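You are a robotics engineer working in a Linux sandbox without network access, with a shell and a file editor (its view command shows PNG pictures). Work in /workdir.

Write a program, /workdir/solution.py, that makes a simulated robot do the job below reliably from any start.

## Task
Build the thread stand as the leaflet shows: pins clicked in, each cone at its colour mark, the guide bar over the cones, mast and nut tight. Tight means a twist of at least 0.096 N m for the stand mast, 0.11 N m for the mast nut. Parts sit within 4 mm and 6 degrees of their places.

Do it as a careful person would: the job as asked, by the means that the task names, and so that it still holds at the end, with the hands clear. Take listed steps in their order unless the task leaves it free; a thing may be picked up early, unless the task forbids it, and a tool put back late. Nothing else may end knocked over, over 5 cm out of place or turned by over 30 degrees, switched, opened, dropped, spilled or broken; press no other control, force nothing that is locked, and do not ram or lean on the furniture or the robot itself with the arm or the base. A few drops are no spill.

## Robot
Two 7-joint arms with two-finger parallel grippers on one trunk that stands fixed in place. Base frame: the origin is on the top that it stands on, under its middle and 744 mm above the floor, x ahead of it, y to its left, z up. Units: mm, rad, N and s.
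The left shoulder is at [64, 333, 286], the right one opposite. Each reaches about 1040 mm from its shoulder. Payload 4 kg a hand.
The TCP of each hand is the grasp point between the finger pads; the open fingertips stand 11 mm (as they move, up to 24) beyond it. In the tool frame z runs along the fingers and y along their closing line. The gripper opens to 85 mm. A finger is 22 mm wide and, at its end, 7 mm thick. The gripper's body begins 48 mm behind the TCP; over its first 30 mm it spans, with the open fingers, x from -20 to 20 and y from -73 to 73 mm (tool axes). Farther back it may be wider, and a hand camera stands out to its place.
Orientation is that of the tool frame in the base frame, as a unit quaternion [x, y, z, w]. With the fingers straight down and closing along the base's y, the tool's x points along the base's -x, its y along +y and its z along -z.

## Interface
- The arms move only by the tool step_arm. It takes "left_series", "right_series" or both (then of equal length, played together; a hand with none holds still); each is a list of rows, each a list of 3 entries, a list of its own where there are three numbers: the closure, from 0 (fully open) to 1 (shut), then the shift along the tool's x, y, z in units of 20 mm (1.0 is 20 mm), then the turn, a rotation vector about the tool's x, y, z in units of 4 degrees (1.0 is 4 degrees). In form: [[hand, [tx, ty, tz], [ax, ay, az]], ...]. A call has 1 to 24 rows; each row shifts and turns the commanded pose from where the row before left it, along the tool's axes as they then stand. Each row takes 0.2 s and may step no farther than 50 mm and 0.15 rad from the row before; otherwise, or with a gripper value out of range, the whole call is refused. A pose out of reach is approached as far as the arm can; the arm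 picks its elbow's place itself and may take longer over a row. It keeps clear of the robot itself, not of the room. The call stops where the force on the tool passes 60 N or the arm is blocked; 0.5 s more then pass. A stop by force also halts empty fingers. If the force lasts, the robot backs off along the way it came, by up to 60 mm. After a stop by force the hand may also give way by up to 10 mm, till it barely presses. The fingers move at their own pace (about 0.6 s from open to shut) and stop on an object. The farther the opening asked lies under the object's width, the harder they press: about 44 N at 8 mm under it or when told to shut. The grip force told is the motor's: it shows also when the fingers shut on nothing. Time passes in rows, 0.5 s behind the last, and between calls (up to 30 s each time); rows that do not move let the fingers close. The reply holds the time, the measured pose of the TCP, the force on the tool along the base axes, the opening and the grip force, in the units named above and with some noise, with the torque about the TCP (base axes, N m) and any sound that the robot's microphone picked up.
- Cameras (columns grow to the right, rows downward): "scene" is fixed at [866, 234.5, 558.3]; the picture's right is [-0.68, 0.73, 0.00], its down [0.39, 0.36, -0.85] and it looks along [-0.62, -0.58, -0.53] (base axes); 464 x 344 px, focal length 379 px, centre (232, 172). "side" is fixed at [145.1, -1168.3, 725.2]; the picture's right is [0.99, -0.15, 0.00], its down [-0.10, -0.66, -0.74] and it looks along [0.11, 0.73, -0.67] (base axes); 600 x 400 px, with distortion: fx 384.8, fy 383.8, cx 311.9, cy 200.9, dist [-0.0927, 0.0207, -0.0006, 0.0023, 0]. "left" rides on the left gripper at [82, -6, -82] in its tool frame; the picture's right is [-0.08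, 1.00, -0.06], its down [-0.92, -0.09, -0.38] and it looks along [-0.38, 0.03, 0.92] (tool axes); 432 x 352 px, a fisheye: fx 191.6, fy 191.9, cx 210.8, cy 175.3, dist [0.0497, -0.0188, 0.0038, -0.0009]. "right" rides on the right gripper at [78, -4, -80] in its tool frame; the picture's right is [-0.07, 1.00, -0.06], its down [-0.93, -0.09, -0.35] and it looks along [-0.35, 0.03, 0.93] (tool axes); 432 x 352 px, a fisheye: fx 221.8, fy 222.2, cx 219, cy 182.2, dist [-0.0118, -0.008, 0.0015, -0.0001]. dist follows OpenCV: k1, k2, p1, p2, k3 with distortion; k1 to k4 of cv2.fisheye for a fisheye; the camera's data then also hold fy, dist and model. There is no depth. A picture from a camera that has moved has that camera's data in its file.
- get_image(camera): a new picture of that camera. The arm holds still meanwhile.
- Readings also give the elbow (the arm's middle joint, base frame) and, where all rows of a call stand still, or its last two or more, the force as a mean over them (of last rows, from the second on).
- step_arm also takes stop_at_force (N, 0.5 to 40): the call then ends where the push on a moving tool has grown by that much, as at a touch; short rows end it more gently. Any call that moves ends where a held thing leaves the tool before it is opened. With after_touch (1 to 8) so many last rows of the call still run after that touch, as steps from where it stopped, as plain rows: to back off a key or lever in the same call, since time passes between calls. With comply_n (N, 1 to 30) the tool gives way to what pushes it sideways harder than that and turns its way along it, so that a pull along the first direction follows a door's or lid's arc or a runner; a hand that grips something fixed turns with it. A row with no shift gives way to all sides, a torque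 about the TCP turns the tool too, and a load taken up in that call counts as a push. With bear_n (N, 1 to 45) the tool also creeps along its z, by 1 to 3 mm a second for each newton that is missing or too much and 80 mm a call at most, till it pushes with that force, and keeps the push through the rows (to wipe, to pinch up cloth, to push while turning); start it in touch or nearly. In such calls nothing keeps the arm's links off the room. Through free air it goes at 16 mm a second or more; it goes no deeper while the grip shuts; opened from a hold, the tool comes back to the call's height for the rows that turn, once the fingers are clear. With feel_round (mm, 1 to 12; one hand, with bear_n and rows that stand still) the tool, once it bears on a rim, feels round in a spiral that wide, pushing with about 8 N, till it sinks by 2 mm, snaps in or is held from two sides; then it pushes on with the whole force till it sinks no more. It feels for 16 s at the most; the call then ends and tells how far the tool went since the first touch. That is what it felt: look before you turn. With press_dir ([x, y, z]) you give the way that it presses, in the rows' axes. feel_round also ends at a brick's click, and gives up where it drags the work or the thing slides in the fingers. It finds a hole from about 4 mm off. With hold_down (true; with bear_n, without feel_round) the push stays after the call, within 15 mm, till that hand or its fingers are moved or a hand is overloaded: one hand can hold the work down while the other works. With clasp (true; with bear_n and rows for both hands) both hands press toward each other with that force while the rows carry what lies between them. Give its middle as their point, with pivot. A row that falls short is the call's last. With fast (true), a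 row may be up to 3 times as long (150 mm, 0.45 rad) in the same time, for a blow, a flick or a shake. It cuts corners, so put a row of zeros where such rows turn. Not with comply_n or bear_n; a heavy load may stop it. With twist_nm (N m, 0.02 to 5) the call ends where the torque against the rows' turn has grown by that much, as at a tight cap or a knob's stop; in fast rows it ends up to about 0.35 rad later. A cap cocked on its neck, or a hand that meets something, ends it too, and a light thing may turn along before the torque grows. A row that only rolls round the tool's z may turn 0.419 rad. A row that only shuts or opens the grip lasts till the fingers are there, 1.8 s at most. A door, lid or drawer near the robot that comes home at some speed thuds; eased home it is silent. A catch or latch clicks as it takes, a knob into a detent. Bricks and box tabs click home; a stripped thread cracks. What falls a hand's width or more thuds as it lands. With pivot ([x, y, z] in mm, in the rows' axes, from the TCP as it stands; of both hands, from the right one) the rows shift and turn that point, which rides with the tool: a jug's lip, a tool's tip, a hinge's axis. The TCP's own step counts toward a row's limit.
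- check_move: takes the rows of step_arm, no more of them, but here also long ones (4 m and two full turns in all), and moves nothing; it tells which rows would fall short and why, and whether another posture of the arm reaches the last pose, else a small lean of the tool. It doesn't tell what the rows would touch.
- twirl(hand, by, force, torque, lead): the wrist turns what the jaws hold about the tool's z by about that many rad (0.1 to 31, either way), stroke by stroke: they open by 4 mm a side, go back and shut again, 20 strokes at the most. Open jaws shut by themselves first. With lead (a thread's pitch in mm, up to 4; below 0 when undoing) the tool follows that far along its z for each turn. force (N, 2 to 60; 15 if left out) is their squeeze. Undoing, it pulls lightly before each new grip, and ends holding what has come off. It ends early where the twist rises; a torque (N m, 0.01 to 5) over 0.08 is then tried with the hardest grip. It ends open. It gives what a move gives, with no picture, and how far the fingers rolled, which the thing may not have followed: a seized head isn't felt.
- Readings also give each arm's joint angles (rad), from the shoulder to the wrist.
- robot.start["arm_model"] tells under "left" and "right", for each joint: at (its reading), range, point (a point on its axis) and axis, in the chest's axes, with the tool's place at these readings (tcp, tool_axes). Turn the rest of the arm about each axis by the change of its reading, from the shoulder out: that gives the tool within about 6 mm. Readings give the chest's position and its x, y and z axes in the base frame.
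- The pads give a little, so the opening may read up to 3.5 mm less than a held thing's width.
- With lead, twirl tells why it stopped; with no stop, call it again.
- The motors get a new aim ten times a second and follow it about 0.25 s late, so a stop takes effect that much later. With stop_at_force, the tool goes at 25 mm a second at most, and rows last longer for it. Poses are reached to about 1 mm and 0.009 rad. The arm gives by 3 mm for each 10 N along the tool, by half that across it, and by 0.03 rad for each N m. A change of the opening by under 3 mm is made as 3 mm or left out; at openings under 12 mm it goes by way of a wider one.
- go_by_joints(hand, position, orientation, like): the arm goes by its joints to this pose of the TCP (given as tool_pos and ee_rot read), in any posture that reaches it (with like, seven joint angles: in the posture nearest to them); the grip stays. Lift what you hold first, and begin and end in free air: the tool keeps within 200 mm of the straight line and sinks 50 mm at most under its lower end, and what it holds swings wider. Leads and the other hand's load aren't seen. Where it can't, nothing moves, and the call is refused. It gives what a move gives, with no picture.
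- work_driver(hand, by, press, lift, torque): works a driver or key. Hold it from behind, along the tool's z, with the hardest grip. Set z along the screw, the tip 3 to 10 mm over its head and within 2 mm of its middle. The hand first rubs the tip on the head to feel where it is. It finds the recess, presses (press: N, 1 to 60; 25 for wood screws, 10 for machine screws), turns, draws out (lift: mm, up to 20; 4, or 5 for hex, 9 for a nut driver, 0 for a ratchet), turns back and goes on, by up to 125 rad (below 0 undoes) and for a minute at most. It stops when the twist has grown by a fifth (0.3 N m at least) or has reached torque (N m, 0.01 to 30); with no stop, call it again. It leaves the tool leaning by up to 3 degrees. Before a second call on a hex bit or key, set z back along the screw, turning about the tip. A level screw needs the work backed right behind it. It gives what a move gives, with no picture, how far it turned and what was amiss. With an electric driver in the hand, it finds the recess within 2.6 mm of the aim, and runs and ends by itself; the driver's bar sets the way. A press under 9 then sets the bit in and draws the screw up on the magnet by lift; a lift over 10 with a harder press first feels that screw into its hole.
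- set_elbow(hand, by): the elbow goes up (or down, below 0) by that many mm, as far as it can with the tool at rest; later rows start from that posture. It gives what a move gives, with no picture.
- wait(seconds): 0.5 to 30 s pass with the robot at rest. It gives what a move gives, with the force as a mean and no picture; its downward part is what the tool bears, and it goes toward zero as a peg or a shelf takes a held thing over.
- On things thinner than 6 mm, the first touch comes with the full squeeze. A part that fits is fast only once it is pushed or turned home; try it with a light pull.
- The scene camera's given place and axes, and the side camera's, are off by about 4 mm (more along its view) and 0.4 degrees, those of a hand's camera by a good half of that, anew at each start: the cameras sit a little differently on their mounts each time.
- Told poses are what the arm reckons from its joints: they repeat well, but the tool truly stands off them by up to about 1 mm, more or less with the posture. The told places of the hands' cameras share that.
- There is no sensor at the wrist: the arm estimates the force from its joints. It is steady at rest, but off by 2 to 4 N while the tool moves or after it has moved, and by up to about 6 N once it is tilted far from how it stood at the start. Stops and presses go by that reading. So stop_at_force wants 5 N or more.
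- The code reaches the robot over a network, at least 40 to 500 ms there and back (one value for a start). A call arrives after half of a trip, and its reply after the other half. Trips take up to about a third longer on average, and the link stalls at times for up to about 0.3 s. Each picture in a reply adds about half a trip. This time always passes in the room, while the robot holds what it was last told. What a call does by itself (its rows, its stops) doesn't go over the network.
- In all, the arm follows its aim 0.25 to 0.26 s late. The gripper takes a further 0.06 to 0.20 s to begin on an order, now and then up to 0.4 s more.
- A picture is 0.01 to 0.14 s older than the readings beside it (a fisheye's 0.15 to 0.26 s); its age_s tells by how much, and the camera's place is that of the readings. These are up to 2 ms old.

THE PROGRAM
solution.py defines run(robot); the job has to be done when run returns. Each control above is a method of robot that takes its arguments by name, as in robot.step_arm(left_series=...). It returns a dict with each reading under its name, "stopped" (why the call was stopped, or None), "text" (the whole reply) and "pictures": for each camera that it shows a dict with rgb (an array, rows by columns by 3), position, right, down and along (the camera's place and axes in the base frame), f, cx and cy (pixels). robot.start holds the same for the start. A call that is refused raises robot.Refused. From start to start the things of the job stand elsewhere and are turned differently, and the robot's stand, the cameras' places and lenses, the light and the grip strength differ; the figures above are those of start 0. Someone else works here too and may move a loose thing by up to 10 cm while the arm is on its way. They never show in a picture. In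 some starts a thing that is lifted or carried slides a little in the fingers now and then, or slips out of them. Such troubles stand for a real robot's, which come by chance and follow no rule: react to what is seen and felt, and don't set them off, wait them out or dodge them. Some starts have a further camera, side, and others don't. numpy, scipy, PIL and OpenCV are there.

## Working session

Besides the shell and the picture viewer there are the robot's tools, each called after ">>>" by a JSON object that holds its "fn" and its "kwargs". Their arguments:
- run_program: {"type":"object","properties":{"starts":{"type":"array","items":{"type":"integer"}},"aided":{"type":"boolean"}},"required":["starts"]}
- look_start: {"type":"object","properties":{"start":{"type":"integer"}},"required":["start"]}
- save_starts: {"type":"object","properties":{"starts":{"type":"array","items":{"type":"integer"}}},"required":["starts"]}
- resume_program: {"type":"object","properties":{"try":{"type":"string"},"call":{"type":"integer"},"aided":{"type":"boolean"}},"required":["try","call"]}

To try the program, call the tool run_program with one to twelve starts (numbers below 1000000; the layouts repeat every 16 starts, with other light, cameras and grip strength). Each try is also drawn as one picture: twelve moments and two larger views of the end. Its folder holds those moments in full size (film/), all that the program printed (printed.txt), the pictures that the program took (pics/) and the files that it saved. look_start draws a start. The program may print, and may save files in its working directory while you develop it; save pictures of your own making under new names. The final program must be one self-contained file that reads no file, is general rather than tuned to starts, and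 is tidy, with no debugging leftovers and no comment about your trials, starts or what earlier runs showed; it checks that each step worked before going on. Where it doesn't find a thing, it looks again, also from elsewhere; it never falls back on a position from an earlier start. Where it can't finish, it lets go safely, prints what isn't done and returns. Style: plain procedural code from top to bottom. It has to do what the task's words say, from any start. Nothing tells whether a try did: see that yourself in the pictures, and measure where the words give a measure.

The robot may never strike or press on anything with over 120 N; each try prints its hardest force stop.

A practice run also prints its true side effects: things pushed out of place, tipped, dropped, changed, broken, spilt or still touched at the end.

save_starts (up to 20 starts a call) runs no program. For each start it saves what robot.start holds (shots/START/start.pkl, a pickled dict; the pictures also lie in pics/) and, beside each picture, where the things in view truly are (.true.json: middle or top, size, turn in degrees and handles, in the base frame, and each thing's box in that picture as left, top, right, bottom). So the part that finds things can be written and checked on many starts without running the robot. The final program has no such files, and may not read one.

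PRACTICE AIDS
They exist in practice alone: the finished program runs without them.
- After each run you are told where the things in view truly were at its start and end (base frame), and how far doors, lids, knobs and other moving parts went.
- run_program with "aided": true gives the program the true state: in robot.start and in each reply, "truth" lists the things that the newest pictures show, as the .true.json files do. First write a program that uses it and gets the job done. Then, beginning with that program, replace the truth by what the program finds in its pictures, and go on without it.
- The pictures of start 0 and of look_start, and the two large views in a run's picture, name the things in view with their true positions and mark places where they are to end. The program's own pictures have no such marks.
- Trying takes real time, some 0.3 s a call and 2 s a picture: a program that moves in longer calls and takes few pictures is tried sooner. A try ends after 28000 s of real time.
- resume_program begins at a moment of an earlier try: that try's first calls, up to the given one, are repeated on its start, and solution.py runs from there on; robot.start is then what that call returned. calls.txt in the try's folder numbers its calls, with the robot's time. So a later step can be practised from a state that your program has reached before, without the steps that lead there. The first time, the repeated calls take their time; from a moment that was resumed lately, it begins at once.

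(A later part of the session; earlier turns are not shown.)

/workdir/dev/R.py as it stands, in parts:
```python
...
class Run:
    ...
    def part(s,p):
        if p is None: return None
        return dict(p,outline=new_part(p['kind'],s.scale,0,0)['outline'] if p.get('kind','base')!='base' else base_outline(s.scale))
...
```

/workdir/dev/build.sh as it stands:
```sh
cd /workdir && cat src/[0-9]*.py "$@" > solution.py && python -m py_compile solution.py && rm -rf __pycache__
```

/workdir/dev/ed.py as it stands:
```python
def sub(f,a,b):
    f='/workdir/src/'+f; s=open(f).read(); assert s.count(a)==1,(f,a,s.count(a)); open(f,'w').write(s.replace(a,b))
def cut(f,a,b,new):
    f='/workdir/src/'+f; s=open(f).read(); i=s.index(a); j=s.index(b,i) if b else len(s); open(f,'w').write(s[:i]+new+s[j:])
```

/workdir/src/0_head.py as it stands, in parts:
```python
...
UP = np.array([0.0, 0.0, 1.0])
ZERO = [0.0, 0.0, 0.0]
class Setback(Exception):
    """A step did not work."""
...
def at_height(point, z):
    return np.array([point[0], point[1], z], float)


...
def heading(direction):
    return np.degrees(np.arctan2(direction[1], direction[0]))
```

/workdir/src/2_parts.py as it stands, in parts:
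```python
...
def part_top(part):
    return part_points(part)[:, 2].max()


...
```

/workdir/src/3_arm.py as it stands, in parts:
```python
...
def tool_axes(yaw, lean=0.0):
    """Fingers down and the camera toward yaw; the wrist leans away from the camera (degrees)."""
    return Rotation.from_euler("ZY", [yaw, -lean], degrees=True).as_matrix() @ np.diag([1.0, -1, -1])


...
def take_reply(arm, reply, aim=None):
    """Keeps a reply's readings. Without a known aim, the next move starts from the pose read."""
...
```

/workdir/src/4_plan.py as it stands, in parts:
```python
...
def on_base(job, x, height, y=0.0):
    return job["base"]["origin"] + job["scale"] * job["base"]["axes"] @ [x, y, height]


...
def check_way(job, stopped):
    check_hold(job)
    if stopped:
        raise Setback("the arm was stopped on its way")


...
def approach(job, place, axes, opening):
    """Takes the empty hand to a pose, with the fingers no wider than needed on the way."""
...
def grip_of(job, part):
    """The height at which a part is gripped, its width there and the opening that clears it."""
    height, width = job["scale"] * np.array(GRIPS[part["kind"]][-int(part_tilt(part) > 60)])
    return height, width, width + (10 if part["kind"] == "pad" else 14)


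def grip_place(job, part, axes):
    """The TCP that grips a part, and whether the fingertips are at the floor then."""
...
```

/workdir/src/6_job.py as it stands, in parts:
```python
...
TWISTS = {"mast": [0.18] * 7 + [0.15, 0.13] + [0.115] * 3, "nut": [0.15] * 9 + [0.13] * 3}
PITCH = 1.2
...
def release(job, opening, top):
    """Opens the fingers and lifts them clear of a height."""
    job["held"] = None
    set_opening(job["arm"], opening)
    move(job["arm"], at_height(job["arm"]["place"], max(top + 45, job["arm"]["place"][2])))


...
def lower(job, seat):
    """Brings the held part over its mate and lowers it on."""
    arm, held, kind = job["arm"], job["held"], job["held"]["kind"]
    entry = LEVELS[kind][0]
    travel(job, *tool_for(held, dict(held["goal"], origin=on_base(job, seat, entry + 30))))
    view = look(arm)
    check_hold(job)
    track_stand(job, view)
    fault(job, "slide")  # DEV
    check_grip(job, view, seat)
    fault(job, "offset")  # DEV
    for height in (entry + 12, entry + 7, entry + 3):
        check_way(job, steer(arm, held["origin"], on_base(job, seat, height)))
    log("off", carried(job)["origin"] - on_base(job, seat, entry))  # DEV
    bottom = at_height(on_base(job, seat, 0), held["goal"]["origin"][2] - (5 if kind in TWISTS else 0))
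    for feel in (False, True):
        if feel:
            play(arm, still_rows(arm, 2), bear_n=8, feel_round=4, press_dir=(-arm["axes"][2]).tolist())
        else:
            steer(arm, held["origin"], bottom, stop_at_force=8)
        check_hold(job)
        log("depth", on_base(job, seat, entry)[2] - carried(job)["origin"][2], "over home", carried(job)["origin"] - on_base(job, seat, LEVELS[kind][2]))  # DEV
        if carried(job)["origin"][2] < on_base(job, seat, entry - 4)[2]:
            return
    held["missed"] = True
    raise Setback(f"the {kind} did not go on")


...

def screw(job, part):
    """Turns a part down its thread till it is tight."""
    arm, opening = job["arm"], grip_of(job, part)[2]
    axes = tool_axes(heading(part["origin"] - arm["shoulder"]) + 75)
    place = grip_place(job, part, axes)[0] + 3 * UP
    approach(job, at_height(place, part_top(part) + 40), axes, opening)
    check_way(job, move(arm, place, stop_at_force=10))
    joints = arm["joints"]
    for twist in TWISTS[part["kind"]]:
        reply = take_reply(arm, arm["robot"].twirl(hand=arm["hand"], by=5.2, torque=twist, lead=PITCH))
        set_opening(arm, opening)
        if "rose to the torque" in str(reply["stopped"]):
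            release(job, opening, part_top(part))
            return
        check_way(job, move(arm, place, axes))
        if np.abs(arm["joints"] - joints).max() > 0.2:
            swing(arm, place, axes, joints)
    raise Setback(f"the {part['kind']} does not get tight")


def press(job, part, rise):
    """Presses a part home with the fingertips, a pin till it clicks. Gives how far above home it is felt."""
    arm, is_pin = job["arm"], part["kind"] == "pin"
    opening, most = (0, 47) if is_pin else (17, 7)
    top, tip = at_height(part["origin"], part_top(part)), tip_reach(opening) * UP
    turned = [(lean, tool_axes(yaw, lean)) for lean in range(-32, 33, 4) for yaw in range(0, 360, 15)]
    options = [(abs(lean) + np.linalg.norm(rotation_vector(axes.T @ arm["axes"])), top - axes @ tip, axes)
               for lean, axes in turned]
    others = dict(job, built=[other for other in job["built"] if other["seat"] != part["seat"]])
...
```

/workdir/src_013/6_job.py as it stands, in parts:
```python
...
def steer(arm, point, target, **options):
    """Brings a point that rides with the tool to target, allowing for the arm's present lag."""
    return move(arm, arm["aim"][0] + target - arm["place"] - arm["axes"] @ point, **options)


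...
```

```bash
cd /workdir && cat dev/lg.sh; grep -n -i "twirl\|rolled\|rose" runs/015_start25/log.txt runs/015_start24/log.txt runs/015_start31/log.txt| cut -c1-420 | head -40; sed -n '/def roll/,/^$/p;/def screw/,/^$/p;/def tighten/,/^$/p' src_013/*.py
```

```text
# lg.sh run/start "label" nlines [v]
f=runs/$(echo $1 | sed 's,/,_start,')/log.txt
if [ -n "$4" ]; then P='^travel\|^loose\|^detect'; else P='^travel\|^loose\|^detect\|^   \.'; fi
sed -n "/$2/,\$p" $f | grep -v "$P" | sed 's/ q \[[^]]*\]//; s/head pan, tilt: \[[^]]*\]//; s/the commanded pose is now the measured one//; s/  */ /g' | head -$3 | cut -c1-230
runs/015_start25/log.txt:144:   . 176.4 r [303.1, -619.7, 184.4] F [-0.2, -0.4, -0.3] g 22.9 0.1 q [ 0.1  0.7  1.5  1.9 -0.8  1.2 -3.1] fingers rolled: 5.201 strokes: 2
runs/015_start25/log.txt:148:   . 194.9 r [303.5, -619.2, 185.1] F [-0.7, -0.2, -1.1] g 0.0 31.9 q [-0.9  0.3  0.   1.9 -0.   0.9  1.3] fingers rolled: 0.0 strokes: 0 stopped: the jaws are shut, and hold nothing
runs/015_start25/log.txt:151:   . 199.1 r [303.6, -619.8, 185.2] F [-1.0, 0.5, -0.6] g 0.0 32.5 q [-0.9  0.3  0.   1.9 -0.   0.9  1.3] fingers rolled: 0.0 strokes: 0 stopped: the jaws are shut, and hold nothing
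runs/015_start25/log.txt:154:   . 203.6 r [303.7, -619.8, 185.1] F [-0.6, 0.6, -0.1] g 0.0 32.3 q [-0.9  0.3  0.   1.9 -0.   0.9  1.3] fingers rolled: 0.0 strokes: 0 stopped: the jaws are shut, and hold nothing
runs/015_start25/log.txt:157:   . 207.9 r [303.5, -619.5, 185.0] F [-0.6, 0.7, -0.5] g 0.0 32.3 q [-0.9  0.3  0.   1.9 -0.   0.9  1.3] fingers rolled: 0.0 strokes: 0 stopped: the jaws are shut, and hold nothing
runs/015_start25/log.txt:160:   . 212.0 r [303.6, -619.5, 186.1] F [-0.4, 1.0, -0.2] g 0.0 32.7 q [-0.9  0.3  0.   1.9 -0.   0.9  1.3] fingers rolled: 0.0 strokes: 0 stopped: the jaws are shut, and hold nothing
runs/015_start25/log.txt:163:   . 216.4 r [303.5, -619.4, 184.7] F [-0.8, 1.0, -0.8] g 0.0 31.2 q [-0.9  0.3  0.   1.9 -0.   0.9  1.3] fingers rolled: 0.0 strokes: 0 stopped: the jaws are shut, and hold nothing
runs/015_start25/log.txt:166:   . 220.7 r [303.5, -619.4, 184.6] F [-0.5, 0.7, -0.5] g 0.0 31.9 q [-0.9  0.3  0.   1.9 -0.   0.9  1.3] fingers rolled: 0.0 strokes: 0 stopped: the jaws are shut, and hold nothing
runs/015_start25/log.txt:169:   . 224.8 r [303.6, -619.9, 185.8] F [-0.1, 1.5, -0.3] g 0.0 32.4 q [-0.9  0.3  0.   1.9 -0.   0.9  1.3] fingers rolled: 0.0 strokes: 0 stopped: the jaws are shut, and hold nothing
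runs/015_start25/log.txt:172:   . 229.2 r [303.6, -619.9, 184.7] F [0.2, 1.4, 0.6] g 0.0 32.3 q [-0.9  0.3  0.   1.9 -0.   0.9  1.3] fingers rolled: 0.0 strokes: 0 stopped: the jaws are shut, and hold nothing
runs/015_start25/log.txt:175:   . 233.5 r [303.5, -619.9, 185.9] F [-0.8, 0.1, -0.9] g 0.0 31.9 q [-0.9  0.3  0.   1.9 -0.   0.9  1.3] fingers rolled: 0.0 strokes: 0 stopped: the jaws are shut, and hold nothing
runs/015_start25/log.txt:178:   . 237.8 r [303.1, -618.9, 184.9] F [-0.6, 0.7, -0.4] g 0.0 32.1 q [-0.9  0.3  0.   1.9 -0.   0.9  1.3] fingers rolled: 0.0 strokes: 0 stopped: the jaws are shut, and hold nothing
runs/015_start24/log.txt:143:   . 192.3 l [214.1, 307.1, 202.2] F [0.9, -0.3, 1.0] g 24.5 0.2 q [ 0.4 -0.2  0.2  2.4  0.1  1.   0.7] head pan, tilt: [0.515, 1.072] fingers rolled: 5.201 strokes: 3
runs/015_start24/log.txt:146:   . 218.5 l [214.0, 306.5, 200.6] F [-0.7, 0.5, 0.1] g 24.5 0.0 q [ 0.3 -0.2  0.1  2.4  0.   0.9  0.7] head pan, tilt: [0.515, 1.072] fingers rolled: 5.201 strokes: 3
runs/015_start24/log.txt:150:   . 246.3 l [214.2, 307.0, 201.1] F [0.7, -0.6, 0.7] g 24.5 0.0 q [ 0.4 -0.2  0.2  2.4  0.1  0.9  0.7] head pan, tilt: [0.515, 1.072] fingers rolled: 5.201 strokes: 3
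runs/015_start24/log.txt:153:   . 272.8 l [213.6, 307.7, 202.7] F [0.0, -1.6, 1.0] g 24.5 0.0 q [ 0.3 -0.2  0.1  2.4  0.   1.   0.7] head pan, tilt: [0.515, 1.072] fingers rolled: 5.201 strokes: 3
runs/015_start24/log.txt:157:   . 300.9 l [214.1, 307.1, 202.0] F [1.1, -1.1, 0.7] g 24.5 0.1 q [ 0.4 -0.2  0.2  2.4  0.1  1.   0.7] head pan, tilt: [0.515, 1.072] fingers rolled: 5.201 strokes: 3
runs/015_start24/log.txt:160:   . 319.5 l [214.0, 307.1, 203.1] F [1.0, -0.6, 1.0] g 24.5 0.0 q [-0.1 -0.2 -0.2  2.4 -0.1  1.  -1.3] head pan, tilt: [0.515, 1.072] fingers rolled: 0.733 strokes: 2 stopped: the twist at the wrist rose to the torque asked for
runs/015_start31/log.txt:143:   . 187.2 r [168.6, -394.3, 190.4] F [-0.3, 1.4, 0.4] g 22.8 0.1 q [-0.7 -0.3 -0.1  2.5 -0.   0.9 -0.6] fingers rolled: 5.201 strokes: 3
runs/015_start31/log.txt:147:   . 215.4 r [168.9, -394.5, 191.0] F [-1.1, 2.0, -1.6] g 24.0 0.1 q [-0.8 -0.3 -0.2  2.5 -0.1  0.9 -0.6] fingers rolled: 5.201 strokes: 3
runs/015_start31/log.txt:151:   . 243.7 r [168.5, -394.5, 190.7] F [-0.2, 0.6, -0.4] g 22.8 0.1 q [-0.8 -0.3 -0.2  2.5 -0.1  0.9 -0.6] fingers rolled: 5.201 strokes: 3
runs/015_start31/log.txt:155:   . 272.0 r [168.4, -394.4, 190.9] F [-1.0, 1.3, -1.0] g 24.0 0.0 q [-0.7 -0.3 -0.1  2.5 -0.   0.9 -0.6] fingers rolled: 5.201 strokes: 3
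runs/015_start31/log.txt:159:   . 306.7 r [168.8, -394.0, 190.9] F [-0.5, 1.5, -0.8] g 22.8 0.1 q [-0.4 -0.3  0.1  2.5  0.   0.9  0.9] fingers rolled: 4.119 strokes: 4 stopped: the twist at the wrist rose to the torque asked for
def roll(arm, degrees, sink, **options):
    """Rolls the tool about its z, clockwise from above, while it sinks. Tells whether a twist stopped it."""
    count = int(abs(degrees) / 20) + 1
    place, axes = arm["aim"]
    rows = [[1 - arm["opening"] / 85, [0, 0, sink / count / 20], [0, 0, degrees / count / 4]]] * count
    return play(arm, rows, (place + sink * axes[:, 2], axes @ upright(np.radians(degrees))), **options)["stopped"]

def screw(job):
    """Turns the part in the fingers down its thread, stroke by stroke, and tightens it."""
    arm, kind = job["arm"], job["held"]["kind"]
    width = job["scale"] * GRIPS[kind][0]
    place, axes, joints = arm["place"], tool_axes(heading(arm["axes"][:, 0])), arm["joints"]
    for stroke in range(16):
        if roll(arm, STROKE, PITCH * STROKE / 360, twist_nm=0.06):
            set_opening(arm, width + 9)
            roll(arm, STROKE / 2 - (heading(axes[:, 0]) - heading(arm["axes"][:, 0]) + 80) % 360 + 80, 0)
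            for torque in TIGHT[kind]:
                reply = take_reply(arm, arm["robot"].twirl(hand=arm["hand"], by=0.7, force=40, torque=torque))
                if "twist" in str(reply["stopped"]):
                    return
        set_opening(arm, width + 9)
        roll(arm, 80 - (heading(axes[:, 0]) - heading(arm["axes"][:, 0]) + 80) % 360, 0)
        swing(arm, place - min(0.4 * stroke, 2.5) * UP, axes, joints)
        set_opening(arm, width - 6)
    raise Setback(f"the {kind} does not get tight")
```

```bash
cd /workdir && ls . dev | head -120; sed -n 136,150p runs/015_start25/log.txt | cut -c1-250;  sed -n 138,162p runs/015_start31/log.txt | cut -c1-250
```

```text
.:
dev
pics
runs
shots
solution.py
src
src_013
start0

dev:
R.py
S.py
Z.py
a.png
b.png
build.sh
cal.pkl
e1.py
e2.py
e3.py
ed.py
f1.py
found.pkl
kin.py
ld.py
lg.sh
lib.py
ls.py
ls.txt
mot.py
o.txt
o1.txt
o2.txt
p1.py
p2.py
p3.py
resume.py
scene.png
sh.py
side.png
state.py
sum.py
t.py
t2.py
t3.py
t4.py
t5.py
t6.py
t7.py
t8.py
t9.py
  view 17
stand 0.73 [0.09 0.08 0.  ] -0.01
placed 0.5 [-0.04  0.19  3.76] [-0.03 -0.09  0.  ] high 0.5 3.76
travel [ 303.55 -619.57  238.03] top 238.03 400 3
   . 157.7 r [303.9, -618.9, 243.4] F [0.1, 0.2, 1.0] g 28.9 0.1 q [-0.8  0.2  0.1  1.8 -0.   1.1  0.4]
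   . 161.1 r [303.8, -619.2, 237.9] F [-0.2, 0.7, -0.5] g 28.9 0.0 q [-0.9  0.2 -0.   1.8  0.   1.1  1.3]
   . 161.8 r [303.8, -619.1, 237.8] F [-0.2, 0.7, -0.5] g 28.9 0.0 q [-0.9  0.2 -0.   1.8  0.   1.1  1.3]
   . 164.5 r [303.6, -619.5, 185.2] F [-0.4, 1.3, -1.3] g 28.9 0.0 q [-0.9  0.3 -0.   1.9  0.   0.9  1.3]
   . 176.4 r [303.1, -619.7, 184.4] F [-0.2, -0.4, -0.3] g 22.9 0.1 q [ 0.1  0.7  1.5  1.9 -0.8  1.2 -3.1] fingers rolled: 5.201 strokes: 2
   . 177.4 r [303.1, -619.7, 184.4] F [-0.1, -0.4, -0.3] g 28.9 0.0 q [ 0.1  0.7  1.5  1.9 -0.8  1.2 -3.1]
   . 179.2 r [301.1, -619.1, 184.0] F [-0.4, 0.1, 0.1] g 28.9 0.0 q [-0.1  1.4  2.2  2.  -1.1  2.  -3.1]
   . 192.6 r [303.5, -619.2, 185.0] F [-0.7, 0.4, -0.3] g 28.3 0.0 q [-0.9  0.3  0.   1.9 -0.   0.9  1.3]
   . 194.9 r [303.5, -619.2, 185.1] F [-0.7, -0.2, -1.1] g 0.0 31.9 q [-0.9  0.3  0.   1.9 -0.   0.9  1.3] fingers rolled: 0.0 strokes: 0 stopped: the jaws are shut, and hold nothing
   . 195.9 r [303.5, -619.2, 185.1] F [-0.7, -0.2, -1.1] g 28.9 0.0 q [-0.9  0.3  0.   1.9 -0.   0.9  1.3]
   . 196.7 r [303.7, -620.2, 185.3] F [-1.0, 0.8, -0.3] g 28.9 0.1 q [-0.9  0.3  0.   1.9 -0.   0.9  1.3]
travel [ 168.61 -393.57  244.8 ] top 244.8 400 3
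   . 159.2 r [168.2, -394.1, 250.0] F [-1.0, 0.6, 0.1] g 28.8 0.1 q [-0.6 -0.4 -0.   2.3 -0.   1.2  0.4]
   . 162.8 r [169.1, -393.6, 244.9] F [-1.5, 2.5, -0.4] g 28.8 0.0 q [-0.6 -0.4 -0.   2.4 -0.   1.2  1.3]
   . 163.6 r [169.1, -393.6, 244.9] F [-1.5, 2.5, -0.4] g 28.8 0.0 q [-0.6 -0.4 -0.   2.4 -0.   1.2  1.3]
   . 166.4 r [168.3, -393.3, 191.2] F [-1.0, 0.9, 1.2] g 28.8 0.0 q [-0.6 -0.3 -0.   2.5 -0.   0.9  1.3]
   . 187.2 r [168.6, -394.3, 190.4] F [-0.3, 1.4, 0.4] g 22.8 0.1 q [-0.7 -0.3 -0.1  2.5 -0.   0.9 -0.6] fingers rolled: 5.201 strokes: 3
   . 188.2 r [168.6, -394.3, 190.3] F [-0.3, 1.4, 0.4] g 28.8 0.0 q [-0.7 -0.3 -0.1  2.5 -0.   0.9 -0.6]
   . 192.5 r [168.2, -394.5, 192.3] F [0.5, 1.5, -1.1] g 28.8 0.0 q [-0.2 -0.3  0.3  2.5  0.1  0.9  1.1]
   . 194.3 r [168.3, -393.6, 191.8] F [-0.8, 1.5, -0.3] g 28.8 0.0 q [-0.5 -0.3  0.   2.5  0.   0.9  1.3]
   . 215.4 r [168.9, -394.5, 191.0] F [-1.1, 2.0, -1.6] g 24.0 0.1 q [-0.8 -0.3 -0.2  2.5 -0.1  0.9 -0.6] fingers rolled: 5.201 strokes: 3
   . 216.5 r [168.9, -394.5, 190.9] F [-1.1, 2.0, -1.5] g 28.8 0.1 q [-0.8 -0.3 -0.2  2.5 -0.1  0.9 -0.6]
   . 220.8 r [168.0, -394.0, 190.9] F [-0.2, 1.1, 0.0] g 28.8 0.1 q [-0.2 -0.3  0.3  2.5  0.1  0.9  1.1]
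   . 222.6 r [168.4, -393.6, 191.4] F [-1.1, 2.0, -0.5] g 28.8 0.0 q [-0.5 -0.3  0.   2.5  0.   0.9  1.3]
   . 243.7 r [168.5, -394.5, 190.7] F [-0.2, 0.6, -0.4] g 22.8 0.1 q [-0.8 -0.3 -0.2  2.5 -0.1  0.9 -0.6] fingers rolled: 5.201 strokes: 3
   . 244.8 r [168.5, -394.5, 190.7] F [-0.2, 0.6, -0.3] g 28.8 0.0 q [-0.8 -0.3 -0.2  2.5 -0.1  0.9 -0.6]
   . 249.0 r [168.1, -393.6, 190.8] F [-0.9, 0.9, -0.6] g 28.8 0.0 q [-0.1 -0.3  0.3  2.5  0.1  0.9  1.1]
   . 250.9 r [168.5, -393.4, 191.7] F [-0.2, 0.8, -1.9] g 28.8 0.1 q [-0.5 -0.3  0.   2.5  0.   0.9  1.3]
   . 272.0 r [168.4, -394.4, 190.9] F [-1.0, 1.3, -1.0] g 24.0 0.0 q [-0.7 -0.3 -0.1  2.5 -0.   0.9 -0.6] fingers rolled: 5.201 strokes: 3
   . 273.1 r [168.4, -394.4, 190.9] F [-1.0, 1.3, -1.0] g 29.2 0.1 q [-0.7 -0.3 -0.1  2.5 -0.   0.9 -0.6]
   . 277.4 r [168.0, -394.8, 190.9] F [0.7, 1.7, -1.4] g 28.8 0.1 q [-0.1 -0.3  0.3  2.5  0.1  0.9  1.1]
   . 279.2 r [168.5, -393.4, 191.6] F [0.4, 1.6, -0.4] g 28.8 0.0 q [-0.5 -0.3  0.   2.5  0.   0.9  1.3]
   . 306.7 r [168.8, -394.0, 190.9] F [-0.5, 1.5, -0.8] g 22.8 0.1 q [-0.4 -0.3  0.1  2.5  0.   0.9  0.9] fingers rolled: 4.119 strokes: 4 stopped: the twist at the wrist rose to the torque asked for
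   . 307.7 r [168.8, -394.0, 190.9] F [-0.5, 1.5, -0.9] g 28.8 0.1 q [-0.4 -0.3  0.1  2.5  0.   0.9  0.9]
   . 308.6 r [168.8, -394.0, 190.9] F [-0.5, 1.4, -0.8] g 28.8 0.1 q [-0.4 -0.3  0.1  2.5  0.   0.9  0.9]
   . 309.7 r [168.7, -393.3, 249.7] F [-0.5, 0.4, -2.5] g 28.8 0.2 q [-0.4 -0.4  0.1  2.4  0.   1.2  0.9]
```

```bash
cd /workdir/dev && cat ed.py && python - <<'E'
from ed import *
cut('6_job.py','def screw(job, part):','def press(','''def screw(job, part):
    """Turns a part down its thread till it is tight. Between rounds the arm unwinds in free air."""
    arm, opening = job["arm"], grip_of(job, part)[2]
    axes = tool_axes(heading(part["origin"] - arm["shoulder"]) + 75)
    place = grip_place(job, part, axes)[0] + 3 * UP
    for twist in TWISTS[part["kind"]]:
        approach(job, at_height(place, part_top(part) + 40), axes, opening)
        check_way(job, steer(arm, ZERO, place, stop_at_force=10))
        end = str(take_reply(arm, arm["robot"].twirl(hand=arm["hand"], by=5.2, torque=twist, lead=PITCH))["stopped"])
        release(job, opening, part_top(part))
        if "rose to the torque" in end:
            return
        if "hold nothing" in end:
            break
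    raise Setback(f"the {part['kind']} does not get tight")


''')
sub('6_job.py','''steer(arm, held["origin"], on_base(job, seat, height)))''','''steer(arm, held["origin"], on_base(job, seat, height), stop_at_force=10))''')
E
sed -n '/^def screw/,/^def press/p' ../src/6_job.py; cd .. && sh dev/build.sh; cat dev/sum.py
```

```text
def sub(f,a,b):
    f='/workdir/src/'+f; s=open(f).read(); assert s.count(a)==1,(f,a,s.count(a)); open(f,'w').write(s.replace(a,b))
def cut(f,a,b,new):
    f='/workdir/src/'+f; s=open(f).read(); i=s.index(a); j=s.index(b,i) if b else len(s); open(f,'w').write(s[:i]+new+s[j:])
def screw(job, part):
    """Turns a part down its thread till it is tight. Between rounds the arm unwinds in free air."""
    arm, opening = job["arm"], grip_of(job, part)[2]
    axes = tool_axes(heading(part["origin"] - arm["shoulder"]) + 75)
    place = grip_place(job, part, axes)[0] + 3 * UP
    for twist in TWISTS[part["kind"]]:
        approach(job, at_height(place, part_top(part) + 40), axes, opening)
        check_way(job, steer(arm, ZERO, place, stop_at_force=10))
        end = str(take_reply(arm, arm["robot"].twirl(hand=arm["hand"], by=5.2, torque=twist, lead=PITCH))["stopped"])
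        release(job, opening, part_top(part))
        if "rose to the torque" in end:
            return
        if "hold nothing" in end:
            break
    raise Setback(f"the {part['kind']} does not get tight")


def press(job, part, rise):
import sys,re,glob
kind=sys.argv[2]
for f in sorted(glob.glob(f'/workdir/runs/{sys.argv[1]}*/log.txt')):
    for b in open(f).read().split('===== ')[1:]:
        if not b.startswith(kind): continue
        L=b.split('\n');g=lambda k:next((re.sub(r'\s+',' ',l[len(k):]) for l in L if l.startswith(k)),'')
        pl=re.findall(r'-?[\d.]+',g('plan '+kind))
        print(f.split('start')[1].split('/')[0],L[0],'lean',pl[-1:] and pl[-1],'gap',g('gap'),'|put',g('put'),'|',g('held').split('free')[-1],'|',g('placed'),g('SETBACK'))
```

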